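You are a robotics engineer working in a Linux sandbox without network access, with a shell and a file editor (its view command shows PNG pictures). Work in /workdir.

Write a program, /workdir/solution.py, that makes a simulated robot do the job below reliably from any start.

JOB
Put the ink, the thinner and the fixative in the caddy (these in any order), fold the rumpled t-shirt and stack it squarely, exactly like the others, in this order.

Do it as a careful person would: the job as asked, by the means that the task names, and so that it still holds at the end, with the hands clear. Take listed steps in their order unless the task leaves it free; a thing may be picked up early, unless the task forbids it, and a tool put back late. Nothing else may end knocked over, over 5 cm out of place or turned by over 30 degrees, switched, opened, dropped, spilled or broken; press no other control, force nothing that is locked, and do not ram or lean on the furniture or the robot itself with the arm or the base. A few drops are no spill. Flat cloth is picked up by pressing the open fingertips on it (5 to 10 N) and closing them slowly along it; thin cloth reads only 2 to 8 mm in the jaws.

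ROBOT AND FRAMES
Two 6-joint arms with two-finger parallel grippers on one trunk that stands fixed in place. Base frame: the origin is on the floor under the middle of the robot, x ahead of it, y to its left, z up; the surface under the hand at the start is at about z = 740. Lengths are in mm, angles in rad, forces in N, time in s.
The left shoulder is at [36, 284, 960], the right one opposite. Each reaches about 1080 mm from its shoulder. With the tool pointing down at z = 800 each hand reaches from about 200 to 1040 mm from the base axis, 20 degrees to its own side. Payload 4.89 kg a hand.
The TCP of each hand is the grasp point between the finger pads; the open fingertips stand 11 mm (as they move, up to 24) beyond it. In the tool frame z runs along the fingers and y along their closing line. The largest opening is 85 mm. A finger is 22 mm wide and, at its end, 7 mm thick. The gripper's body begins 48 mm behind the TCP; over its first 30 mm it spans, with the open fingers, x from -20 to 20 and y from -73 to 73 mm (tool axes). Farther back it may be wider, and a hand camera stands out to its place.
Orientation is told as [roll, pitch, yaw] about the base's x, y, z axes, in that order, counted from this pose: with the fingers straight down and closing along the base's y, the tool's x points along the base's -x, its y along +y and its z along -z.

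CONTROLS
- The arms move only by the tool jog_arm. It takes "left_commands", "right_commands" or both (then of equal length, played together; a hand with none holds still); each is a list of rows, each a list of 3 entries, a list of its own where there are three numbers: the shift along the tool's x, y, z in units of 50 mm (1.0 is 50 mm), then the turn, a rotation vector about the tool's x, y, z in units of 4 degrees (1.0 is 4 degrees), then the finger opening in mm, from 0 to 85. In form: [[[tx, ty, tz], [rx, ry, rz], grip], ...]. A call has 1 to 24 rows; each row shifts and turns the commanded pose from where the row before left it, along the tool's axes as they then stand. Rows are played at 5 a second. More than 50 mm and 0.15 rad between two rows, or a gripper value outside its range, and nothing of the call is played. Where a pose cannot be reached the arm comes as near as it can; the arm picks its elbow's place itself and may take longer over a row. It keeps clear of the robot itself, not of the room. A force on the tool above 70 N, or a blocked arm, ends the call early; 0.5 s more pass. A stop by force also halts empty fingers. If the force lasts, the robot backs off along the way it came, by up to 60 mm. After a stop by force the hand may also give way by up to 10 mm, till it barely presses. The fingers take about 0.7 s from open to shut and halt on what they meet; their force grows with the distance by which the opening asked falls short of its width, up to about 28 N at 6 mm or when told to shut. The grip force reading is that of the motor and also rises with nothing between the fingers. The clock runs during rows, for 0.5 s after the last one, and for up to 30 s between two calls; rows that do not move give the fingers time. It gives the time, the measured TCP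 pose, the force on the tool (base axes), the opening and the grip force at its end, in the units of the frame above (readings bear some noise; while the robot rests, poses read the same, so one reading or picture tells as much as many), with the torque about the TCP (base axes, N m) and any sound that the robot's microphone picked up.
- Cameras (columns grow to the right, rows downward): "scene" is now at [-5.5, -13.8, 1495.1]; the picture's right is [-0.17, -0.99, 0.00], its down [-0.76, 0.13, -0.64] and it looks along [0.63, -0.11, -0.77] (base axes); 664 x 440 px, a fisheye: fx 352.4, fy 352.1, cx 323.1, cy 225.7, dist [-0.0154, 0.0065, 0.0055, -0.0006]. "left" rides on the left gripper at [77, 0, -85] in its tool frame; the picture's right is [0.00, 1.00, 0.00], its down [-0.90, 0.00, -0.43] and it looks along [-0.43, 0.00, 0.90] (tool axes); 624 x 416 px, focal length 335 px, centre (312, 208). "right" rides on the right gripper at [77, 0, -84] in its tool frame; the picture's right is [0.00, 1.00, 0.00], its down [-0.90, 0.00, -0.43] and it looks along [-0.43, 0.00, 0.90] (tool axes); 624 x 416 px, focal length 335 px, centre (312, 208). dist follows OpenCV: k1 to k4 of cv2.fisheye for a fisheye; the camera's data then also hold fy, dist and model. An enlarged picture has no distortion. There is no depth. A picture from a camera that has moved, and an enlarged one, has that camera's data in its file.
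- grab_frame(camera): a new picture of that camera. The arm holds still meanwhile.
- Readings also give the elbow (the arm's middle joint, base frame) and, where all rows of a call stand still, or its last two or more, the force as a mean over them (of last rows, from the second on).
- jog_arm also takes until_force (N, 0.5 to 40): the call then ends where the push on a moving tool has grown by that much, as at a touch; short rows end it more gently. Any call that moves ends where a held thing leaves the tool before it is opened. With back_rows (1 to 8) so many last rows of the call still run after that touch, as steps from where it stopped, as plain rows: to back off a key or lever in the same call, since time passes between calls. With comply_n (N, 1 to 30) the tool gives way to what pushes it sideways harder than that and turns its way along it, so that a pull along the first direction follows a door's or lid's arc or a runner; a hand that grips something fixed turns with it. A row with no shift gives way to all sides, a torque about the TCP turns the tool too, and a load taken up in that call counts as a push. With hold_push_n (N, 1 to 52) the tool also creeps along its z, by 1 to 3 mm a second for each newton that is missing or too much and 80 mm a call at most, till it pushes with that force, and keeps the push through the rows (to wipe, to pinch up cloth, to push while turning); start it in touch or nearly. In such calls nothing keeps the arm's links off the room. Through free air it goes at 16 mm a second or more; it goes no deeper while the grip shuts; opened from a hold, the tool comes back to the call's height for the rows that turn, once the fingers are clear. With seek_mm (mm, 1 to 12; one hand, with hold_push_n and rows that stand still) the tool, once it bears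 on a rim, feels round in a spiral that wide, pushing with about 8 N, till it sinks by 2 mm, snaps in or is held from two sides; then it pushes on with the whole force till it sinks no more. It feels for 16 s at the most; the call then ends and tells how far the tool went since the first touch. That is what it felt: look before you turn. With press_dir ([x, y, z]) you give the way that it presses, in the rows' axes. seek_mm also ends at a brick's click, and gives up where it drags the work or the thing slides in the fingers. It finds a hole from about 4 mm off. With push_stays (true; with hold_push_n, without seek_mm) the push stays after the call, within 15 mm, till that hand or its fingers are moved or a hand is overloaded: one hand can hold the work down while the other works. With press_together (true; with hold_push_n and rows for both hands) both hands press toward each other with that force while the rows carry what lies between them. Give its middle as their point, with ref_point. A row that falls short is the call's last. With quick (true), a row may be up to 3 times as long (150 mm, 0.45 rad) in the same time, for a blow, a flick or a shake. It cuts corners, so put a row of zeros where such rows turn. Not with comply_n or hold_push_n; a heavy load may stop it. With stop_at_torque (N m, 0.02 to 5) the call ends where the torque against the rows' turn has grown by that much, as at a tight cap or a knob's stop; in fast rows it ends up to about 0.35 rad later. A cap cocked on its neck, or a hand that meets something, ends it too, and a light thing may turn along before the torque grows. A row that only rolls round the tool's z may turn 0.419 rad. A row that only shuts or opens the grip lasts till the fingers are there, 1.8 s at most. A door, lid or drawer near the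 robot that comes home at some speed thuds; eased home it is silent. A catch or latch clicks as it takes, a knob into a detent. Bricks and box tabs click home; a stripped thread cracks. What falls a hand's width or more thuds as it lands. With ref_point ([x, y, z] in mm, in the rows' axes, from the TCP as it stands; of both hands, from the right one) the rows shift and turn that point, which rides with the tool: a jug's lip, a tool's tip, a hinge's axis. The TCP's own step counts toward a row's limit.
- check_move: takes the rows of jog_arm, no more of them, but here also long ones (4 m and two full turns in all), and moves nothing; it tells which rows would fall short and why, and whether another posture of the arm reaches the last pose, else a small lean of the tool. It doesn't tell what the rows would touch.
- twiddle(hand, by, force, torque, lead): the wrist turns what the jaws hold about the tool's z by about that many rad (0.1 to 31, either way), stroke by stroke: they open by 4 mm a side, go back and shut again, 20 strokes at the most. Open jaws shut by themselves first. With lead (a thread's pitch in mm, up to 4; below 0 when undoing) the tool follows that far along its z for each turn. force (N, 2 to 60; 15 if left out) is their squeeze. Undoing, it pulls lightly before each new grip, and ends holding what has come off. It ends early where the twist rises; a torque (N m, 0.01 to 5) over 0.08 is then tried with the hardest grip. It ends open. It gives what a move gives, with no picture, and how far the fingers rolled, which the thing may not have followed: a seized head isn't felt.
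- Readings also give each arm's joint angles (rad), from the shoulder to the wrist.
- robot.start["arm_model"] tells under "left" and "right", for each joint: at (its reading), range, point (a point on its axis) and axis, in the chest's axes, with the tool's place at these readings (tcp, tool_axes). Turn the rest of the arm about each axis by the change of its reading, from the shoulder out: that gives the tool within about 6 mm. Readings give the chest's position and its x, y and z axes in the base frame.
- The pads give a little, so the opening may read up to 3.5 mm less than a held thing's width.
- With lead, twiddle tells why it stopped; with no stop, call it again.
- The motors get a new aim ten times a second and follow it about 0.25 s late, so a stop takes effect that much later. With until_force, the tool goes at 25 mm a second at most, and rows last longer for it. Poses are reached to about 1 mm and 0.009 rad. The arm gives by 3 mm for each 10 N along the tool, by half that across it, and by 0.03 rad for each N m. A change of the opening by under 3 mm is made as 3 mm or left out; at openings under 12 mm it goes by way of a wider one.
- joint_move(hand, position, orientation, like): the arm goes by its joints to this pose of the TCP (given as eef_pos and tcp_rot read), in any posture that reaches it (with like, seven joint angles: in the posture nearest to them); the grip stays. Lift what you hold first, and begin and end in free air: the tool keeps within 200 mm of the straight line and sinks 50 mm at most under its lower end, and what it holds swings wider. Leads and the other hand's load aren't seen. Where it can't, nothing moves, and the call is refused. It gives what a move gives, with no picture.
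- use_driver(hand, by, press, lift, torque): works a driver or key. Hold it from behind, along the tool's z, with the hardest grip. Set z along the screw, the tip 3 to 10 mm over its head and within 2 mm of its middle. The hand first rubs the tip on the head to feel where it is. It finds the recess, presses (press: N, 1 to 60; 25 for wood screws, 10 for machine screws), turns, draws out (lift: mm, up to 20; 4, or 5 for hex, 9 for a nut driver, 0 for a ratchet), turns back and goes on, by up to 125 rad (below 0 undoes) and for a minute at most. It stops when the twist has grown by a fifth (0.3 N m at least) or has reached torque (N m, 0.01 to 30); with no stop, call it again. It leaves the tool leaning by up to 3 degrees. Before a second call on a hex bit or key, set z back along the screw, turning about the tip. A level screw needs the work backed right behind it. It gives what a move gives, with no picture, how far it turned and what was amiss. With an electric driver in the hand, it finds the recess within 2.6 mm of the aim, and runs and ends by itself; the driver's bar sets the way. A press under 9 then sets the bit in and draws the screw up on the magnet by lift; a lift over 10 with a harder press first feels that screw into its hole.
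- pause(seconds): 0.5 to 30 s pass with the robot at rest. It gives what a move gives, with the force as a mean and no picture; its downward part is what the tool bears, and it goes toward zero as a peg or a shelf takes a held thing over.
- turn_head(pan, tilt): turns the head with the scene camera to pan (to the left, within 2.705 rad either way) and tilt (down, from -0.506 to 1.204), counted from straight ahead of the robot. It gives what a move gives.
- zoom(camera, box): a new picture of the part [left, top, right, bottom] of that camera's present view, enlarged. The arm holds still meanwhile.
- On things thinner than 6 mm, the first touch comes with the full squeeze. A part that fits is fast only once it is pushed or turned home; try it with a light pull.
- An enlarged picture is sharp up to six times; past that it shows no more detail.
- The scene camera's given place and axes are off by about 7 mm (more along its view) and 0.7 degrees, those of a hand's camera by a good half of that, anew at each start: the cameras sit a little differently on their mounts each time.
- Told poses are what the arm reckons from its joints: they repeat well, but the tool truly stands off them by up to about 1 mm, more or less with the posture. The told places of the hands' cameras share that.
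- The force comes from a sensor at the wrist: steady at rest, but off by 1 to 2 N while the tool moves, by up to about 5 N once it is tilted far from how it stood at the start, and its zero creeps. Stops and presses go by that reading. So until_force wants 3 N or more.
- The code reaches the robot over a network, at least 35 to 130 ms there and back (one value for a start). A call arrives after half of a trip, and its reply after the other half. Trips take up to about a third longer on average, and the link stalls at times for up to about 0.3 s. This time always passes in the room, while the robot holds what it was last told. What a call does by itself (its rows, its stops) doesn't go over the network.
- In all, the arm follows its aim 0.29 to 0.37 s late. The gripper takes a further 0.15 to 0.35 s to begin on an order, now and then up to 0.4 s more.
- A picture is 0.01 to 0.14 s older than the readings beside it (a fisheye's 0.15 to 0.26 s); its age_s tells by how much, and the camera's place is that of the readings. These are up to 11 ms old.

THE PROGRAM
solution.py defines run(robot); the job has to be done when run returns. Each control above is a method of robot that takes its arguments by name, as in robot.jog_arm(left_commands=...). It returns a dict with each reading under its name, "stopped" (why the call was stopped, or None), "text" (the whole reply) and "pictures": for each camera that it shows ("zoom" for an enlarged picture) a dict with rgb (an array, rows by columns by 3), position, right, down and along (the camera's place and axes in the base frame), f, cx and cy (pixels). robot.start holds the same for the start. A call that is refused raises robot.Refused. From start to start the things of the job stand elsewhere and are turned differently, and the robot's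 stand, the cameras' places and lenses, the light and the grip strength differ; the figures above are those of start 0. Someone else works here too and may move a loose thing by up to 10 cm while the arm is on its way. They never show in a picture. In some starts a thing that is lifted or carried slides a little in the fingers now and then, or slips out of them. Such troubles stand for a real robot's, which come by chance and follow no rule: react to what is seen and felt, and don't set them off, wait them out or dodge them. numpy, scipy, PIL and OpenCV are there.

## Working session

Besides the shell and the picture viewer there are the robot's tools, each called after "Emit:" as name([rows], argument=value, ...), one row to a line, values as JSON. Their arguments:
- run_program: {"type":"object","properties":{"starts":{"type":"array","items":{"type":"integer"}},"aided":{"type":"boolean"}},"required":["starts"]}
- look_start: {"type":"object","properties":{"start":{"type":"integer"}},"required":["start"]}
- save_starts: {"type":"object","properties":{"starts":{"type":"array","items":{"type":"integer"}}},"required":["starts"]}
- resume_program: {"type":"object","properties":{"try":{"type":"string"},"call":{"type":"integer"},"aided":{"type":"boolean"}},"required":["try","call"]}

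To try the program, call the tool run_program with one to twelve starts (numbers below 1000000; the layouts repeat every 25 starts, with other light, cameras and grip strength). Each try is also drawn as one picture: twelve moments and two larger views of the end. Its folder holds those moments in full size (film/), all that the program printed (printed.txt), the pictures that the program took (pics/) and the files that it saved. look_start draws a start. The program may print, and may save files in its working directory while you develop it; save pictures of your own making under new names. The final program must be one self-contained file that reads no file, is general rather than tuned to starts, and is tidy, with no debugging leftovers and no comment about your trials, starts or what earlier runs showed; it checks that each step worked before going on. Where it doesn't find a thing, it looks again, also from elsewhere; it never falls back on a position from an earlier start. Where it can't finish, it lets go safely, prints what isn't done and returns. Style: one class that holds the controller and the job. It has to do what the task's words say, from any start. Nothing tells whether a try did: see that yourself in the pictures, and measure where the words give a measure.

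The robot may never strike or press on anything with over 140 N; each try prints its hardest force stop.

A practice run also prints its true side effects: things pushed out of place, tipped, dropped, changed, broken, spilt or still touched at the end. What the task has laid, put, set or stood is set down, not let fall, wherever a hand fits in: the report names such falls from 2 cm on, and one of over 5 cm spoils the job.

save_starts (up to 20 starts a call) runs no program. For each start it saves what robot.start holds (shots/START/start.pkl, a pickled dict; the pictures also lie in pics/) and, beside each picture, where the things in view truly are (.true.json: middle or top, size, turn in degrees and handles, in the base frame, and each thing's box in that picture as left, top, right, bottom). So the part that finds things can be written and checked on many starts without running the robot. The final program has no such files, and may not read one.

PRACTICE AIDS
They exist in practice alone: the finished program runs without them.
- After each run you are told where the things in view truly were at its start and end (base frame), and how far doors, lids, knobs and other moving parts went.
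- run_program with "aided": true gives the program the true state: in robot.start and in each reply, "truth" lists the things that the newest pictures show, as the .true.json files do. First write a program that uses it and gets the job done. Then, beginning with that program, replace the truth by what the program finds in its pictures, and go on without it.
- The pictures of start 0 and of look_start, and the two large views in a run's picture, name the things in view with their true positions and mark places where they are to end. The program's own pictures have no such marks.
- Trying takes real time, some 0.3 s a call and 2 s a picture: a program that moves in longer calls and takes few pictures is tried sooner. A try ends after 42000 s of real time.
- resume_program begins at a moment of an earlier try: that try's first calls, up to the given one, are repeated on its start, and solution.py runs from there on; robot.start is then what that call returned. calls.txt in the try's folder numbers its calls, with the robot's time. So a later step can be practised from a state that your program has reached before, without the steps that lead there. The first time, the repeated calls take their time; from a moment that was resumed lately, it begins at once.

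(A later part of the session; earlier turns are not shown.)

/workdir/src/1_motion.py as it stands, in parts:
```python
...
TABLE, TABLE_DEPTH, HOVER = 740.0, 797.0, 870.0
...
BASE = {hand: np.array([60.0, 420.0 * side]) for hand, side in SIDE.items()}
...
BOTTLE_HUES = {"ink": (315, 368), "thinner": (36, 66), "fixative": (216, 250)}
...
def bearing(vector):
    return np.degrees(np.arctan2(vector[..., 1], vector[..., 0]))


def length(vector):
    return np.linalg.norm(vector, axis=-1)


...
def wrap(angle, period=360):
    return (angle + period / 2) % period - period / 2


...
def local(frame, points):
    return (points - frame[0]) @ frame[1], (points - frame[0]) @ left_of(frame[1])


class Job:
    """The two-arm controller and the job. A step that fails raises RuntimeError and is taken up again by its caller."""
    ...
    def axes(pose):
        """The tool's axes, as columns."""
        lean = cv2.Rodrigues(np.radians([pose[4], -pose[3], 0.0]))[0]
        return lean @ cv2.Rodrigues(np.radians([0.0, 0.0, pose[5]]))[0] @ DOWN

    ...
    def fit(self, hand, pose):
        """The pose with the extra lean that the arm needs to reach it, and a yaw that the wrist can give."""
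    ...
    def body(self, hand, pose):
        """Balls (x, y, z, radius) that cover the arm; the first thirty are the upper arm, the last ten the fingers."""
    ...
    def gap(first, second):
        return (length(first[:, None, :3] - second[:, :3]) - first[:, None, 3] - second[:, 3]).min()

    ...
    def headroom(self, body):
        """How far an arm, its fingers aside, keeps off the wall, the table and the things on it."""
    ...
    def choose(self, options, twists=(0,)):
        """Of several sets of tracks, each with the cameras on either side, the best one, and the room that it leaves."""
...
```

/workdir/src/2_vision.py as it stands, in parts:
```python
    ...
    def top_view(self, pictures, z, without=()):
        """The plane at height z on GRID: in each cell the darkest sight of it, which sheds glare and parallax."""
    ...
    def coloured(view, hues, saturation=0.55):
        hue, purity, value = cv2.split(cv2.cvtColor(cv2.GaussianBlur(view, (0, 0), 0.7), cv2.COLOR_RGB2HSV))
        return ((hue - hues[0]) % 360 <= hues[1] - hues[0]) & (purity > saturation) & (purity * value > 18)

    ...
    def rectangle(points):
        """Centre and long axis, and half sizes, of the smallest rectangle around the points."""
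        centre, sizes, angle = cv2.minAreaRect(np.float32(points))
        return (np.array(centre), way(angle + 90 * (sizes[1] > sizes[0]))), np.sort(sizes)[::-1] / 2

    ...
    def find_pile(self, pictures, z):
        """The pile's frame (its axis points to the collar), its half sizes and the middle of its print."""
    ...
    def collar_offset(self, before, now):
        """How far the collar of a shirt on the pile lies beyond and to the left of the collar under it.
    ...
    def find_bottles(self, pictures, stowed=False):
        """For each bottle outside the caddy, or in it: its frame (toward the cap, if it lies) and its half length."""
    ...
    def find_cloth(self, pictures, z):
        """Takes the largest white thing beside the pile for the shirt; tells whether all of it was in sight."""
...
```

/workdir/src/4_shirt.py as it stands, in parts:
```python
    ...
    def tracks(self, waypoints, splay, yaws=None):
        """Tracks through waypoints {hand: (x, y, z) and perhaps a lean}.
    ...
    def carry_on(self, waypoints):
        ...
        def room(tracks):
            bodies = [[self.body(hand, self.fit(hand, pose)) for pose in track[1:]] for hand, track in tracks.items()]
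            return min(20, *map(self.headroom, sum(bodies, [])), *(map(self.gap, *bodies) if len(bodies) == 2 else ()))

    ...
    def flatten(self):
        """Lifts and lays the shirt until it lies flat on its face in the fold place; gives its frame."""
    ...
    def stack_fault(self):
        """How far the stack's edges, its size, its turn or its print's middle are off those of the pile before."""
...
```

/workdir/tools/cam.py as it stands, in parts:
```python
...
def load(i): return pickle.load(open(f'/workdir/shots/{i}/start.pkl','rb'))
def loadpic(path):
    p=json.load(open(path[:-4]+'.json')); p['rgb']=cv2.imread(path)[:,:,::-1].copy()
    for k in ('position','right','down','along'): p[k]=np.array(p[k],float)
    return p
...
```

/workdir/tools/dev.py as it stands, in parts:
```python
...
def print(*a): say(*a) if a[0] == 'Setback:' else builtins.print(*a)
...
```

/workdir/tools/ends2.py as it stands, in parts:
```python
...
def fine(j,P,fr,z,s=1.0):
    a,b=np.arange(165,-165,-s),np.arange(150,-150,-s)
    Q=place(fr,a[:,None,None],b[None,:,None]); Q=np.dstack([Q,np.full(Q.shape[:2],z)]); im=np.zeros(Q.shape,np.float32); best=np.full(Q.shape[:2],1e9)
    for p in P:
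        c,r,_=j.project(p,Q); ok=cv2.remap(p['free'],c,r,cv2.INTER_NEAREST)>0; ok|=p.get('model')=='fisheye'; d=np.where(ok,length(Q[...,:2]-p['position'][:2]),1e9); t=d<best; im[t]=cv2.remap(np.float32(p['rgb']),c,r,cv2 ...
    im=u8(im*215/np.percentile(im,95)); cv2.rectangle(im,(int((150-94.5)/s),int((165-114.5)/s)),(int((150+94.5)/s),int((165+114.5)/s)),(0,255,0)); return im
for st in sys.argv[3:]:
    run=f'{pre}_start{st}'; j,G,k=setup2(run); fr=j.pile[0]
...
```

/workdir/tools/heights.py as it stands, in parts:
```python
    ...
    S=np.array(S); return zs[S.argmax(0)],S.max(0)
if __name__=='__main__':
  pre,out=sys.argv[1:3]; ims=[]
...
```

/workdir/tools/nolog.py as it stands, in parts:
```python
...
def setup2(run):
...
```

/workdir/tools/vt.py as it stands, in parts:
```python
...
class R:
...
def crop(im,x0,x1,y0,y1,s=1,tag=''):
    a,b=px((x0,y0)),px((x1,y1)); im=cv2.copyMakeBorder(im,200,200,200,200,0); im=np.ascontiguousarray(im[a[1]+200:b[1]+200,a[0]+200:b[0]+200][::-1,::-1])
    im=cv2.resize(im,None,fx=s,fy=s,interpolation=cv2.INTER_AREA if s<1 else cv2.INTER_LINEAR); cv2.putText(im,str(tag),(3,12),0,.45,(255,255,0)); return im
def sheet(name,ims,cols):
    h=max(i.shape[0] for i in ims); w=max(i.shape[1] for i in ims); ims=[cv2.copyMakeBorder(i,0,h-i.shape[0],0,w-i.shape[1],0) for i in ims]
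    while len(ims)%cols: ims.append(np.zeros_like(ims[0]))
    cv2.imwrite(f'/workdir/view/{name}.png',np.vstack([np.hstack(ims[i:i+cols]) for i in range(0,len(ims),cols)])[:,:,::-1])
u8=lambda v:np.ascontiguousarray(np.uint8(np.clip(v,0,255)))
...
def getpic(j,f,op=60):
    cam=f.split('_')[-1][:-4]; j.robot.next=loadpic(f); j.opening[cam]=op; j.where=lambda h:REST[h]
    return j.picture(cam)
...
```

View /workdir/view/b247.png

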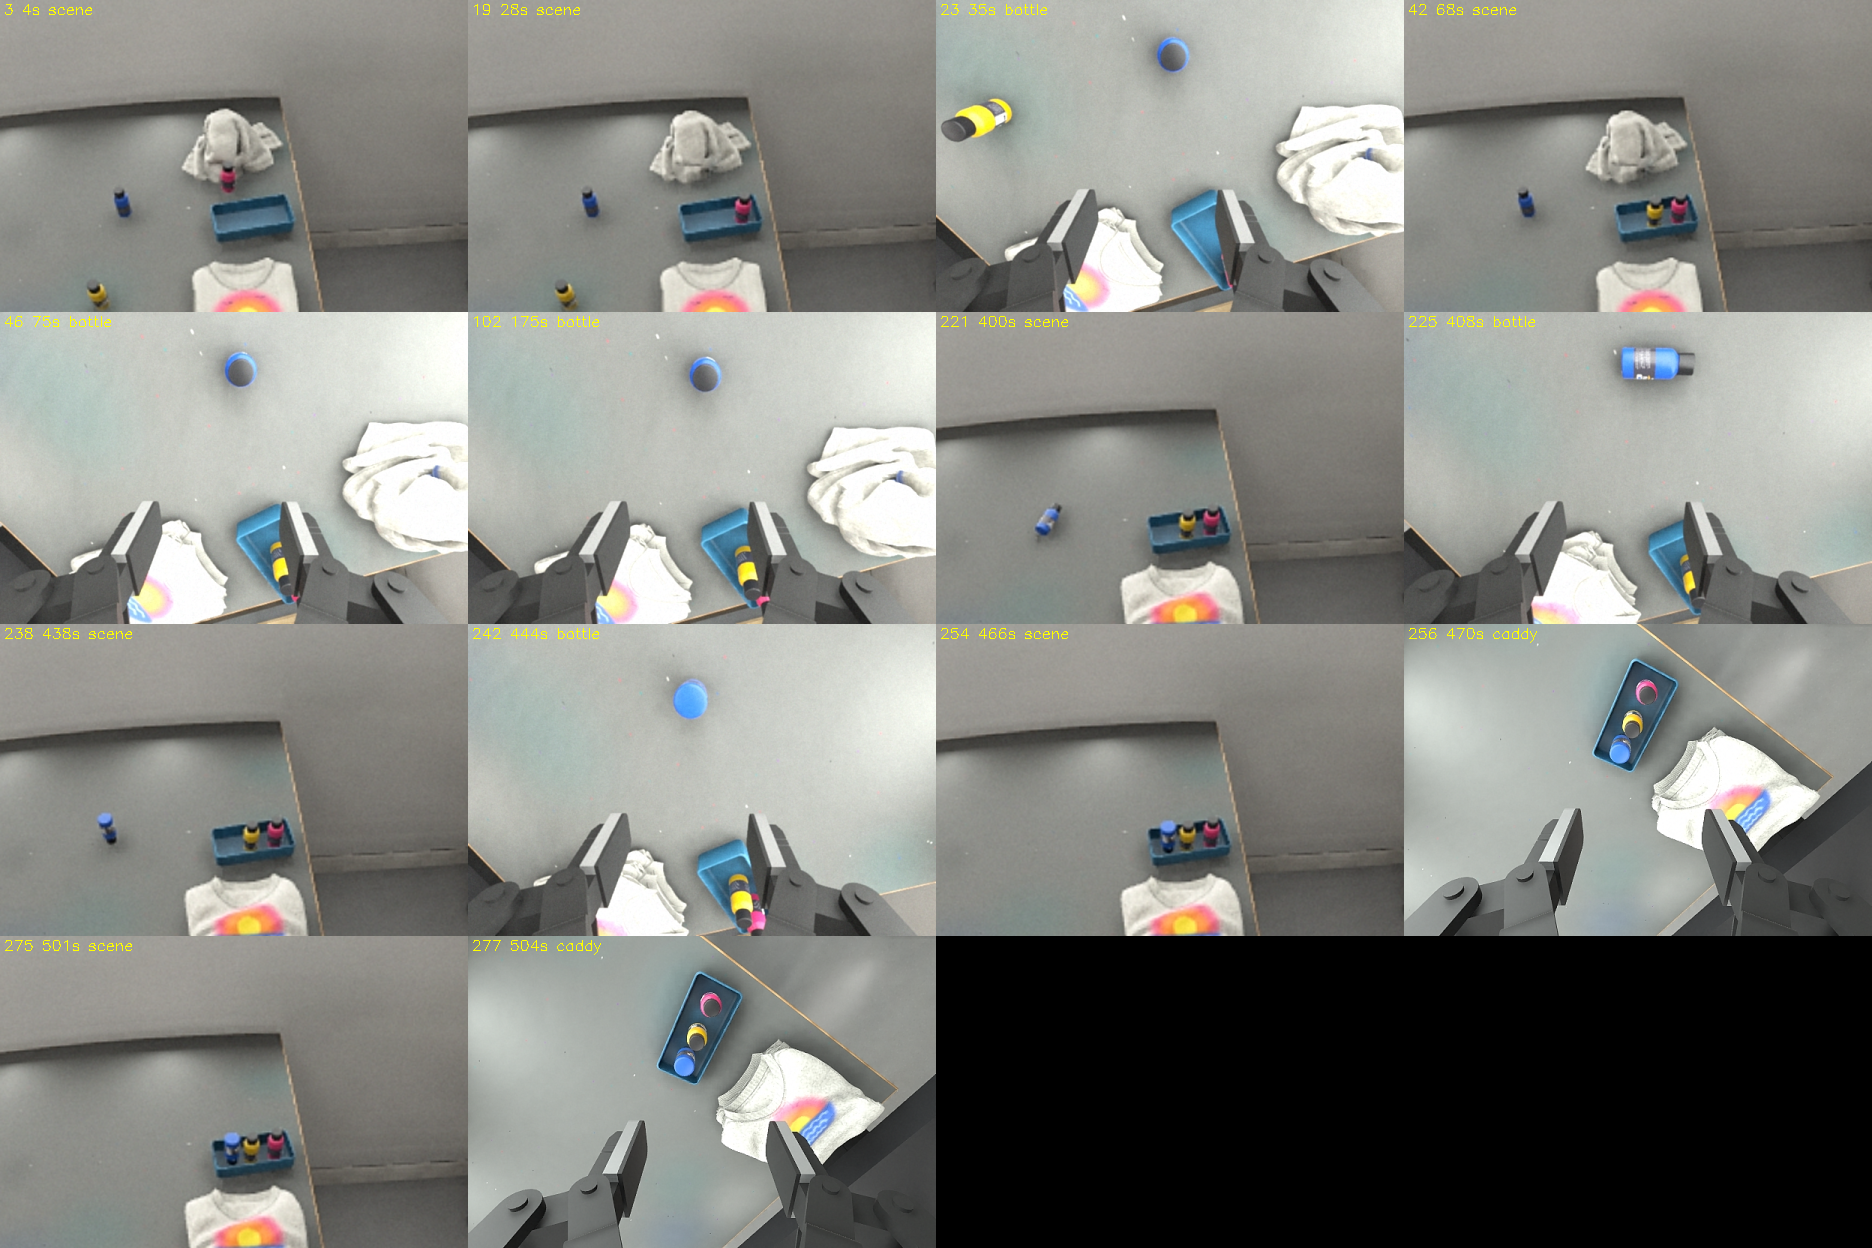

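```bash
cd /workdir; cat > /tmp/hue.py <<'E'
exec(open('/workdir/tools/nolog.py').read())
import os
runs=sorted(glob.glob('/workdir/runs/01[4-9]_start*'))
for r in runs:
    run=os.path.basename(r); st=int(run.split('start')[1]); j=Job(R(load(st%25)))
    F=[f for f in sorted(glob.glob(r+'/pics/*.png')) if '/000_' not in f and 'scene' not in f][:9]
    out=[]
    for f in F:
        z=json.load(open(f[:-4]+'.json'))['position'][2]
        if z>1175: continue
        p=getpic(j,f); raw=loadpic(f)['rgb']
        rgb=cv2.GaussianBlur(p['rgb'],(0,0),1); h,s,v=cv2.split(cv2.cvtColor(rgb,cv2.COLOR_RGB2HSV))
        m=(h>170)&(h<260)&(s>0.45)&(s*v>25)&(p['free']>0)
        lab,n=ndimage.label(m); 
        for l in range(1,n+1):
            k=lab==l; a=k.sum()
            ys,xs=np.nonzero(k); d=max(np.ptp(ys),np.ptp(xs))
            if z<1120 and a>100 and abs(xs.mean()-312)<50 and ys.mean()<130 and d<70: out.append('F%s:%d/%d/%d clip%.1f'%(f.split('_')[-1][0],*np.percentile(h[k],[10,50,90]),(raw[k][:,2]>=252).mean()))
            if z>1120 and a>1500 and not any(o[0]=='C' for o in out): out.append('C%s:%d/%d/%d'%(f.split('_')[-1][0],*np.percentile(h[k],[10,50,95])))
    print(run[:3],st,' '.join(out))
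E
python3 /tmp/hue.py 2>&1 | awk '{printf "%s | ", $0; if(NR%2==0) print ""}'
```

```text
014 100 Cr:204/205/207 Fr:220/221/223 clip0.0 | 014 101 Cr:204/205/207 Fl:221/223/224 clip0.0 | 
014 105 Cl:203/205/206 Fl:220/222/224 clip0.0 | 014 106 Cr:204/206/208 Fl:221/223/225 clip0.0 | 
014 107 Cr:204/207/208 Fr:222/224/226 clip0.0 | 014 110 Cr:204/206/208 Fr:221/223/225 clip0.0 | 
014 111 Cl:204/205/207 Fl:221/223/225 clip0.0 | 014 113 Cr:204/206/207 Fl:220/222/224 clip0.0 | 
014 118 Cr:204/205/207 Fl:221/223/224 clip0.0 | 014 121 Cr:205/206/208 Fr:222/223/225 clip0.0 | 
014 122 Cr:204/206/207 Fl:221/223/224 clip0.0 | 014 123 Cr:204/206/207 Fr:222/224/225 clip0.0 | 
015 125 Cr:204/206/207 | 015 126 Cr:204/206/207 Fl:221/223/224 clip0.0 Fl:221/222/224 clip0.0 Fl:221/222/223 clip0.0 Fl:222/223/225 clip0.0 | 
015 127 Cr:204/206/208 Fr:221/222/223 clip0.0 | 015 128 Cr:204/205/207 Fr:220/221/223 clip0.1 Fr:219/221/222 clip0.0 Fr:219/221/223 clip0.1 Fr:220/221/223 clip0.1 | 
015 130 Cl:204/206/207 | 015 131 Cr:204/206/207 Fl:221/223/224 clip0.0 Fl:220/222/223 clip0.0 Fl:221/222/223 clip0.0 Fl:221/222/224 clip0.0 | 
015 132 Cr:204/207/208 | 015 134 Cr:204/206/208 | 
015 138 Cr:204/205/207 | 015 141 Cr:204/205/207 Fr:222/224/226 clip0.0 Fr:223/224/226 clip0.0 Fr:221/222/224 clip0.0 Fr:221/222/224 clip0.0 Fr:221/222/224 clip0.0 Fr:221/222/224 clip0.0 Fr:221/222/224 clip0.0 Fr:221/223/224 clip0.0 | 
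015 145 Cr:204/206/208 | 015 148 Cr:203/205/207 Fr:220/221/224 clip0.0 Fr:220/222/224 clip0.0 | 
016 150 Cr:203/205/207 Fr:220/221/223 clip0.1 | 016 152 Cr:204/205/207 Fr:221/222/224 clip0.0 | 
016 155 Cl:203/205/207 Fl:221/223/225 clip0.0 Fl:220/222/224 clip0.0 Fl:220/222/224 clip0.0 | 016 157 Cr:204/207/208 Fr:221/223/225 clip0.0 | 
016 160 Cr:203/205/207 Fr:220/222/225 clip0.0 | 016 161 Cl:204/206/207 Fl:222/223/225 clip0.0 | 
016 163 Cr:204/206/207 Fl:221/223/225 clip0.0 | 016 166 Cr:204/206/207 Fr:222/223/224 clip0.0 | 
016 168 Cr:204/206/207 Fl:221/223/224 clip0.0 | 016 171 Cr:204/205/207 Fr:220/221/223 clip0.1 | 
016 172 Cr:203/205/207 Fl:220/222/224 clip0.0 | 016 173 Cr:204/206/207 Fr:221/223/224 clip0.0 | 
017 177 Cr:204/206/207 Fr:222/223/224 clip0.0 Fr:222/223/224 clip0.0 | 017 179 Cr:203/205/207 Fr:220/221/223 clip0.0 | 
017 180 Cl:203/205/206 Fl:220/222/224 clip0.0 | 017 182 Cr:204/205/207 Fr:220/221/223 clip0.0 | 
017 184 Cr:203/205/207 Fl:220/221/223 clip0.2 | 017 186 Cl:204/206/207 Fl:221/222/224 clip0.0 | 
017 189 Cr:203/204/206 Fr:220/223/226 clip0.0 | 017 193 Cr:204/206/207 Fl:222/223/225 clip0.0 | 
017 194 Cr:204/206/207 Fr:220/221/223 clip0.0 | 017 196 Cr:204/206/207 Fr:221/223/224 clip0.0 | 
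017 198 Cr:204/205/207 Fr:221/222/223 clip0.0 | 017 199 Cr:204/205/207 Fr:221/222/225 clip0.1 Fr:221/222/225 clip0.0 | 
018 200 Cr:203/204/207 Fr:218/219/222 clip0.0 | 018 201 Cr:203/205/207 Fl:219/221/223 clip0.3 | 
018 203 Cr:204/206/207 Fr:222/223/224 clip0.0 | 018 205 Cl:204/206/207 Fl:221/222/223 clip0.0 | 
018 206 Cr:204/205/207 Fl:220/222/224 clip0.1 | 018 208 Cr:204/205/207 Fr:220/221/223 clip0.0 | 
018 210 Cr:204/206/208 Fl:221/223/224 clip0.0 | 018 212 Cr:204/206/207 Fr:222/223/224 clip0.0 | 
018 215 Cr:204/205/207 Fr:221/223/225 clip0.0 | 018 217 Cr:204/206/207 Fl:222/223/225 clip0.0 | 
018 219 Cr:204/206/208 Fr:221/222/224 clip0.0 | 018 221 Cr:203/205/206 Fr:219/220/222 clip0.0 | 
019 227 Cr:203/205/207 Fr:218/221/223 clip0.3 | 019 229 Cr:204/205/207 Fr:221/223/224 clip0.0 | 
019 232 Cr:204/206/207 Fr:221/222/224 clip0.0 | 019 234 Cr:204/205/207 Fl:221/222/224 clip0.1 | 
019 236 Cl:203/204/206 Fl:221/222/226 clip0.0 | 019 238 Cl:204/206/207 Fl:221/223/224 clip0.0 Fl:221/223/224 clip0.0 | 
019 239 Cr:204/206/208 Fr:222/223/224 clip0.0 | 019 241 Cr:204/205/207 Fr:220/221/223 clip0.0 Fr:218/220/222 clip0.4 Fr:217/219/222 clip0.4 | 
019 243 Cr:203/205/207 Fl:220/221/224 clip0.0 | 019 245 Cr:204/206/207 Fr:222/223/225 clip0.0 | 
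019 247 Cr:203/205/207 Fl:214/221/225 clip0.2 Fl:213/221/224 clip0.2 | 019 248 Cr:204/206/207 Fr:220/221/222 clip0.0 Fr:220/221/223 clip0.1 | 
```

```bash
cd /workdir; cat > /tmp/b247.py <<'E'
exec(open('/workdir/tools/nolog.py').read())
run='019_start247'; j,G,k=setup2(run); D={g['n']:g for g in G}
ims=[]
for n in (23,46,102,225,242,256,277):
    p=[getpic(j,D[n]['f'][0])]
    for hues in ((216,250),(211,250),(208,250)):
        BOTTLE_HUES['fixative']=hues
        f=j.find_bottles(p,stowed=D[n]['kind']=='caddy'); print(n,hues,{k:(np.round(v[0][0]).tolist(),np.round(v[0][1],1).tolist(),round(v[1],1)) for k,v in f.items() if k=='fixative'})
    view,seen=j.top_view(p,TABLE+38); c=(613,183) if D[n]['kind']!='caddy' else (568,-45)
    im=u8(view); ims.append(crop(im,c[0]-60,c[0]+60,c[1]-60,c[1]+60,4,n))
    im=im.copy(); im[j.coloured(view,(211,250),0.36)]=(255,0,0); im[j.coloured(view,(216,250),0.36)]=(0,255,0); ims.append(crop(im,c[0]-60,c[0]+60,c[1]-60,c[1]+60,4,n))
sheet('b247',ims,6)
E
python3 /tmp/b247.py
```

```text
23 (216, 250) {}
23 (211, 250) {'fixative': ([606.0, 190.0], [-1.0, 0.0], np.float64(14.0))}
23 (208, 250) {'fixative': ([606.0, 190.0], [-1.0, 0.0], np.float64(14.0))}
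46 (216, 250) {}
46 (211, 250) {}
46 (208, 250) {}
102 (216, 250) {}
102 (211, 250) {'fixative': ([605.0, 193.0], [-1.0, -0.1], np.float64(14.3))}
102 (208, 250) {'fixative': ([605.0, 193.0], [-1.0, -0.1], np.float64(14.3))}
225 (216, 250) {'fixative': ([604.0, 213.0], [-0.9, 0.4], np.float64(28.2))}
225 (211, 250) {'fixative': ([605.0, 215.0], [0.9, -0.4], np.float64(28.1))}
225 (208, 250) {'fixative': ([605.0, 215.0], [0.9, -0.4], np.float64(28.1))}
242 (216, 250) {'fixative': ([587.0, 214.0], [-0.3, -1.0], np.float64(17.7))}
242 (211, 250) {'fixative': ([590.0, 211.0], [-0.1, -1.0], np.float64(17.4))}
242 (208, 250) {'fixative': ([592.0, 211.0], [0.0, 1.0], np.float64(17.0))}
256 (216, 250) {'fixative': ([558.0, -46.0], [-0.8, 0.6], np.float64(22.4))}
256 (211, 250) {'fixative': ([562.0, -42.0], [-0.7, 0.7], np.float64(24.0))}
256 (208, 250) {}
277 (216, 250) {'fixative': ([561.0, -42.0], [-0.6, 0.8], np.float64(23.9))}
277 (211, 250) {'fixative': ([570.0, -43.0], [-1.0, 0.1], np.float64(31.3))}
277 (208, 250) {}
```

View /workdir/view/b247.png

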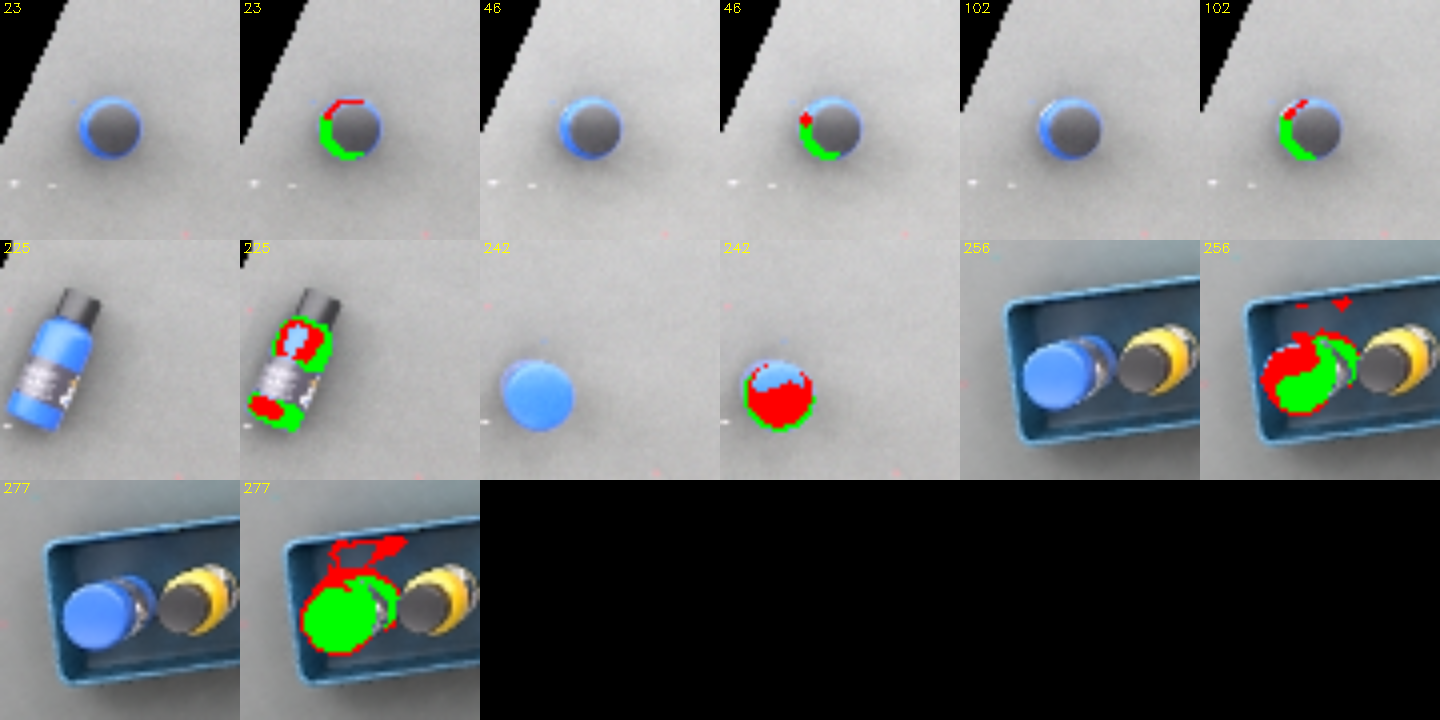

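```bash
cd /workdir; cat /tmp/ed.py; cat > /tmp/first.py <<'E'
import sys; sys.argv=['x','019','x']; src=open('/workdir/tools/ends2.py').read().split('for st in sys.argv')[0]; exec(src)
def big(j,P,z,c,ax,tag,s=1.0):
    a,b=np.arange(165,-165,-s),np.arange(150,-150,-s)
    im=fine(j,P,(c,ax),z); cv2.putText(im,tag,(3,14),0,.5,(255,255,0)); return im
for st,ns in ((227,(161,178,195)),(245,(134,146,167)),(245,(326,338,362)),(238,(177,189,204))):
    run=f'019_start{st}'; j,G,k=setup2(run); D={g['n']:g for g in G}; fr=j.pile[0]
    for i,n in enumerate(ns):
        g=D[n]; F=g['f'][:2] if (i==1) else g['f']; P=[getpic(j,f) for f in F]
        if i<2:
            j.find_cloth(P,TABLE+10+6*i)
            if i==0: (c,ax),h=j.rectangle(j.cloth); ax=-ax if ax[0]>0 else ax; ims.append(big(j,P,750,c+110*ax,ax,f'{st} {n}')); ims.append(big(j,P,750,c-110*ax,ax,f'{st} {n}'))
            else: ims.append(big(j,P,756,j.cloth_centre,ax,f'{st} {n}'))
        else:
            ims.append(big(j,P,798,*fr,f'{st} {n}'))
            if g['kind']=='wide':
                j.survey=lambda *a:P; now=j.find_pile(P,TABLE+58); (centre, axis), growth, motif = now[0], now[1] - j.pile[1], now[2]
                print(st,n,'fault',j.stack_fault(),'centre',np.round(local(fr,centre)),'growth',growth,'turn',wrap(bearing(axis)-bearing(fr[1])),'motif',np.round(local(fr,motif)),'pile half',j.pile[1])
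    held=[g for g in G if g['kind']=='scene' and ns[1]<g['n']<=ns[2]]
    print([ (g['n'],j.collar_offset(getpic(j,held[0]['f'][0]),getpic(j,g['f'][0]))) for g in held[1:]])
    ims.append(big(j,[getpic(j,held[1]['f'][0])],805,*fr,f'{st} held')); ims.append(big(j,[getpic(j,held[0]['f'][0])],781,*fr,f'{st} before'))
sheet('first',ims,6)
E
python3 /tmp/first.py
```

```text
def sub(f,a,b,n=1):
    s=open(f).read(); assert s.count(a)>=1,(f,a); assert n==0 or s.count(a)==n,(f,a,s.count(a)); open(f,'w').write(s.replace(a,b))
def cut(f,a,b,new):
    s=open(f).read(); i=s.index(a); k=s.index(b,i); open(f,'w').write(s[:i]+new+s[k:])
M,V,B,S=['/workdir/src/%s.py'%n for n in ('1_motion','2_vision','3_bottles','4_shirt')]
227 195 fault 26.896828788584976 centre [-17.  -3.] growth [9.7 6.4] turn -2.6169471740722656 motif [-28.  -8.] pile half [102.   90.8]
[(189, None)]
245 167 fault 24.0 centre [ -8. -12.] growth [ 4. 12.] turn -2.842170943040401e-14 motif [-14.   4.] pile half [104.  88.]
[(161, (np.float64(-8.77874273178421), np.float64(0.8882034360487532)))]
245 362 fault 24.76586775258494 centre [11. -2.] growth [ 2.2 14.4] turn 1.6365771293640137 motif [-5. -3.] pile half [104.  88.]
[(353, (np.float64(-11.867250699988501), np.float64(-15.047472279068685))), (356, (np.float64(-1.6442802052630778), np.float64(0.04638801657589209)))]
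[(204, (np.float64(1.6931854674791076), np.float64(30.827202067024388)))]
```

View /workdir/view/first.png

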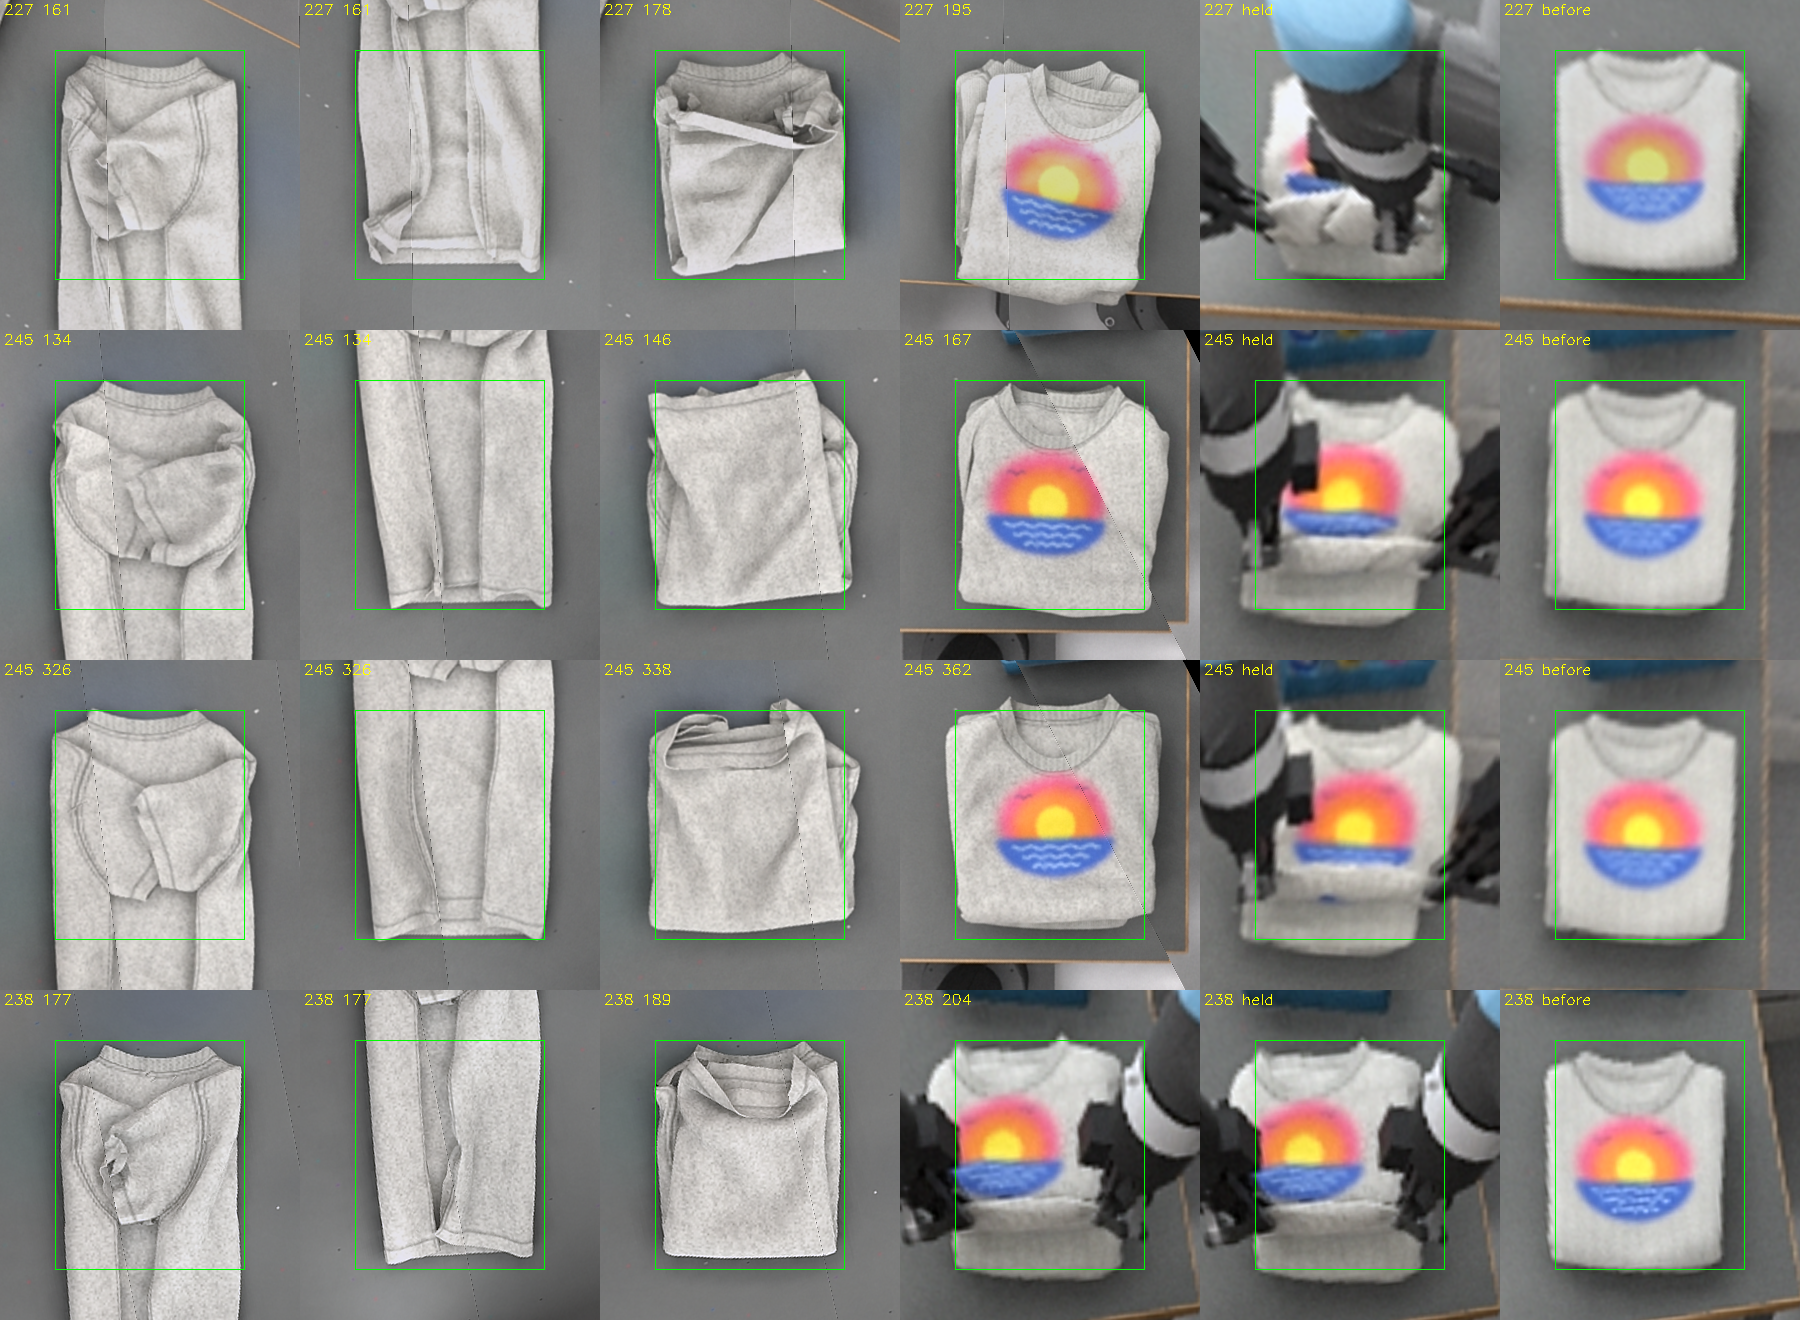

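```bash
cd /workdir; cat > /tmp/replay.py <<'E'
exec(open('/workdir/tools/nolog.py').read())
class Done(Exception): pass
def why(j,tracks):
    for hand,track in tracks.items():
        fitted=[j.fit(hand,p) for p in track]; B=[j.body(hand,p) for p in fitted]
        print('  ',hand,'start',np.round(fitted[0]),'dist',round(length(fitted[0][:2]-BASE[hand])),'headroom',np.round([j.headroom(b) for b in B]),'maxlean',round(max(length(p[3:5]) for p in fitted)),'slope %.2f'%abs(j.axes(fitted[0])[2,1]))
    if len(tracks)==2: print('   gap',np.round([j.gap(j.body('left',j.fit('left',a)),j.body('right',j.fit('right',b))) for a,b in zip(tracks['left'],tracks['right'])]))
def replay(st,n,rounds=2):
    run=f'019_start{st}'; j,G,k=setup2(run); D={g['n']:g for g in G}; P=[getpic(j,f) for f in D[n]['f']]; j.find_cloth(P,TABLE+6)
    j.look_at_shirt=lambda *a,**k:None; j.check_time=lambda *a,**k:None
    def grasp(options,twists=(0,-40,40,90),*a,**k):
        t=time.time(); tracks,room=j.choose(options,twists); print(st,n,'grasp room %.0f'%room,'%.1fs'%(time.time()-t)); why(j,tracks)
        if room<3: raise RuntimeError('no room')
        raise Done
    j.grasp=grasp
    def afresh(): print('  afresh'); raise Done
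    j.start_afresh=afresh; j.recover=lambda s:print('  setback',s)
    f=j.fetch
    def fetch(*a): print('  fetch',a); return f(*a)
    j.fetch=fetch
    try: j.flatten()
    except Done: pass
    return j
if __name__=='__main__':
  for st,n in ((227,214),(227,260),(245,204),(245,223),(234,170),(234,112)): replay(st,n)
E
python3 /tmp/replay.py
```

```text
227 214 grasp room -2 0.9s
   left start [980. 404. 740.   2.   0.  14.   0.] dist 920 headroom [ 65. 134. 134. 134. 134. 134. 134. 134. 134.  87.  66.] maxlean 7 slope 0.00
   right start [685. 330. 740.  11.  10.  24.   0.] dist 976 headroom [ 59. 134. 134. 134. 134. 134. 134. 134. 134.  80.  54.] maxlean 19 slope 0.08
   gap [ 13.   4.  61. 134. 140. 229. 229. 229. 229. 235. 239.]
  setback no room
  fetch (array([980.3, 403.7]), 'right')
227 214 grasp room 65 0.0s
   left start [980. 404. 740.   2.   0.  21.   0.] dist 920 headroom [ 65.  92. 112. 120. 115.  97.  73.] maxlean 2 slope 0.01
227 260 grasp room 31 0.1s
   left start [614. 268. 740.   0.   0. -26.   0.] dist 575 headroom [ 65. 134. 134. 134. 134. 134. 134. 134.  87.  66.] maxlean 7 slope 0.00
   right start [778. 190. 740.   6.   4. 164.   0.] dist 942 headroom [ 61. 134. 134. 134. 134. 134. 134. 134.  80.  54.] maxlean 27 slope 0.09
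   gap [ 33.  32.  39.  62. 270. 267. 267. 267. 273. 277.]
245 204 grasp room -2 0.9s
   left start [852. 312. 740.   0.   0. -15.   0.] dist 800 headroom [ 65. 134. 134. 134. 134. 134. 134. 134. 134.  87.  72.] maxlean 0 slope 0.00
   right start [566. 387. 740.   6.   7.  20.   0.] dist 953 headroom [ 61. 134. 134. 134. 134. 134. 134. 134. 134.  48.  39.] maxlean 12 slope 0.08
   gap [ 20.   2.  -2.  31. 104. 136. 113. 114. 116. 120. 120.]
  setback no room
  fetch (array([852.3, 311.7]), 'right')
245 204 grasp room 65 0.0s
   left start [852. 312. 740.   0.   0.  30.   0.] dist 800 headroom [ 65.  92. 112. 120. 115.  97.  73.] maxlean 0 slope 0.00
245 223 grasp room 29 0.1s
   left start [ 780.  187.  740.    0.    0. -122.    0.] dist 757 headroom [ 65. 134. 134. 134. 134. 134.  87.  72.] maxlean 0 slope 0.00
   right start [636. -45. 740.   0.   0.  58.   0.] dist 687 headroom [ 51. 129. 134. 134. 134. 134.  57.  29.] maxlean 0 slope 0.00
   gap [129. 129. 129. 112. 114. 116. 146. 146.]
234 170 grasp room -37 0.9s
   left start [834. 243. 740.   0.   0.  66.   0.] dist 794 headroom [ 65.  99. 134. 134. 134. 134. 134. 134. 134.  87.  72.] maxlean 9 slope 0.00
   right start [715. -28. 740.   0.   0. -74.   0.] dist 763 headroom [ 47. 114. 134. 134. 134. 134. 134. 134. 134.  68.  36.] maxlean 49 slope 0.00
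   gap [105. 105. 130. 131.  64.  17. -17. -32. -37.  97. 100.]
  setback no room
234 170 grasp room -37 0.9s
   left start [834. 243. 740.   0.   0.  66.   0.] dist 794 headroom [ 65.  99. 134. 134. 134. 134. 134. 134. 134.  87.  72.] maxlean 9 slope 0.00
   right start [715. -28. 740.   0.   0. -74.   0.] dist 763 headroom [ 47. 114. 134. 134. 134. 134. 134. 134. 134.  68.  36.] maxlean 49 slope 0.00
   gap [105. 105. 130. 131.  64.  17. -17. -32. -37.  97. 100.]
  setback no room
  afresh
  fetch (array([832.3, 369.7]), 'right')
234 112 grasp room 65 0.0s
   left start [832. 370. 740.   0.   0.  23.   0.] dist 774 headroom [ 65.  92. 112. 120. 115.  97.  73.] maxlean 0 slope 0.00
```

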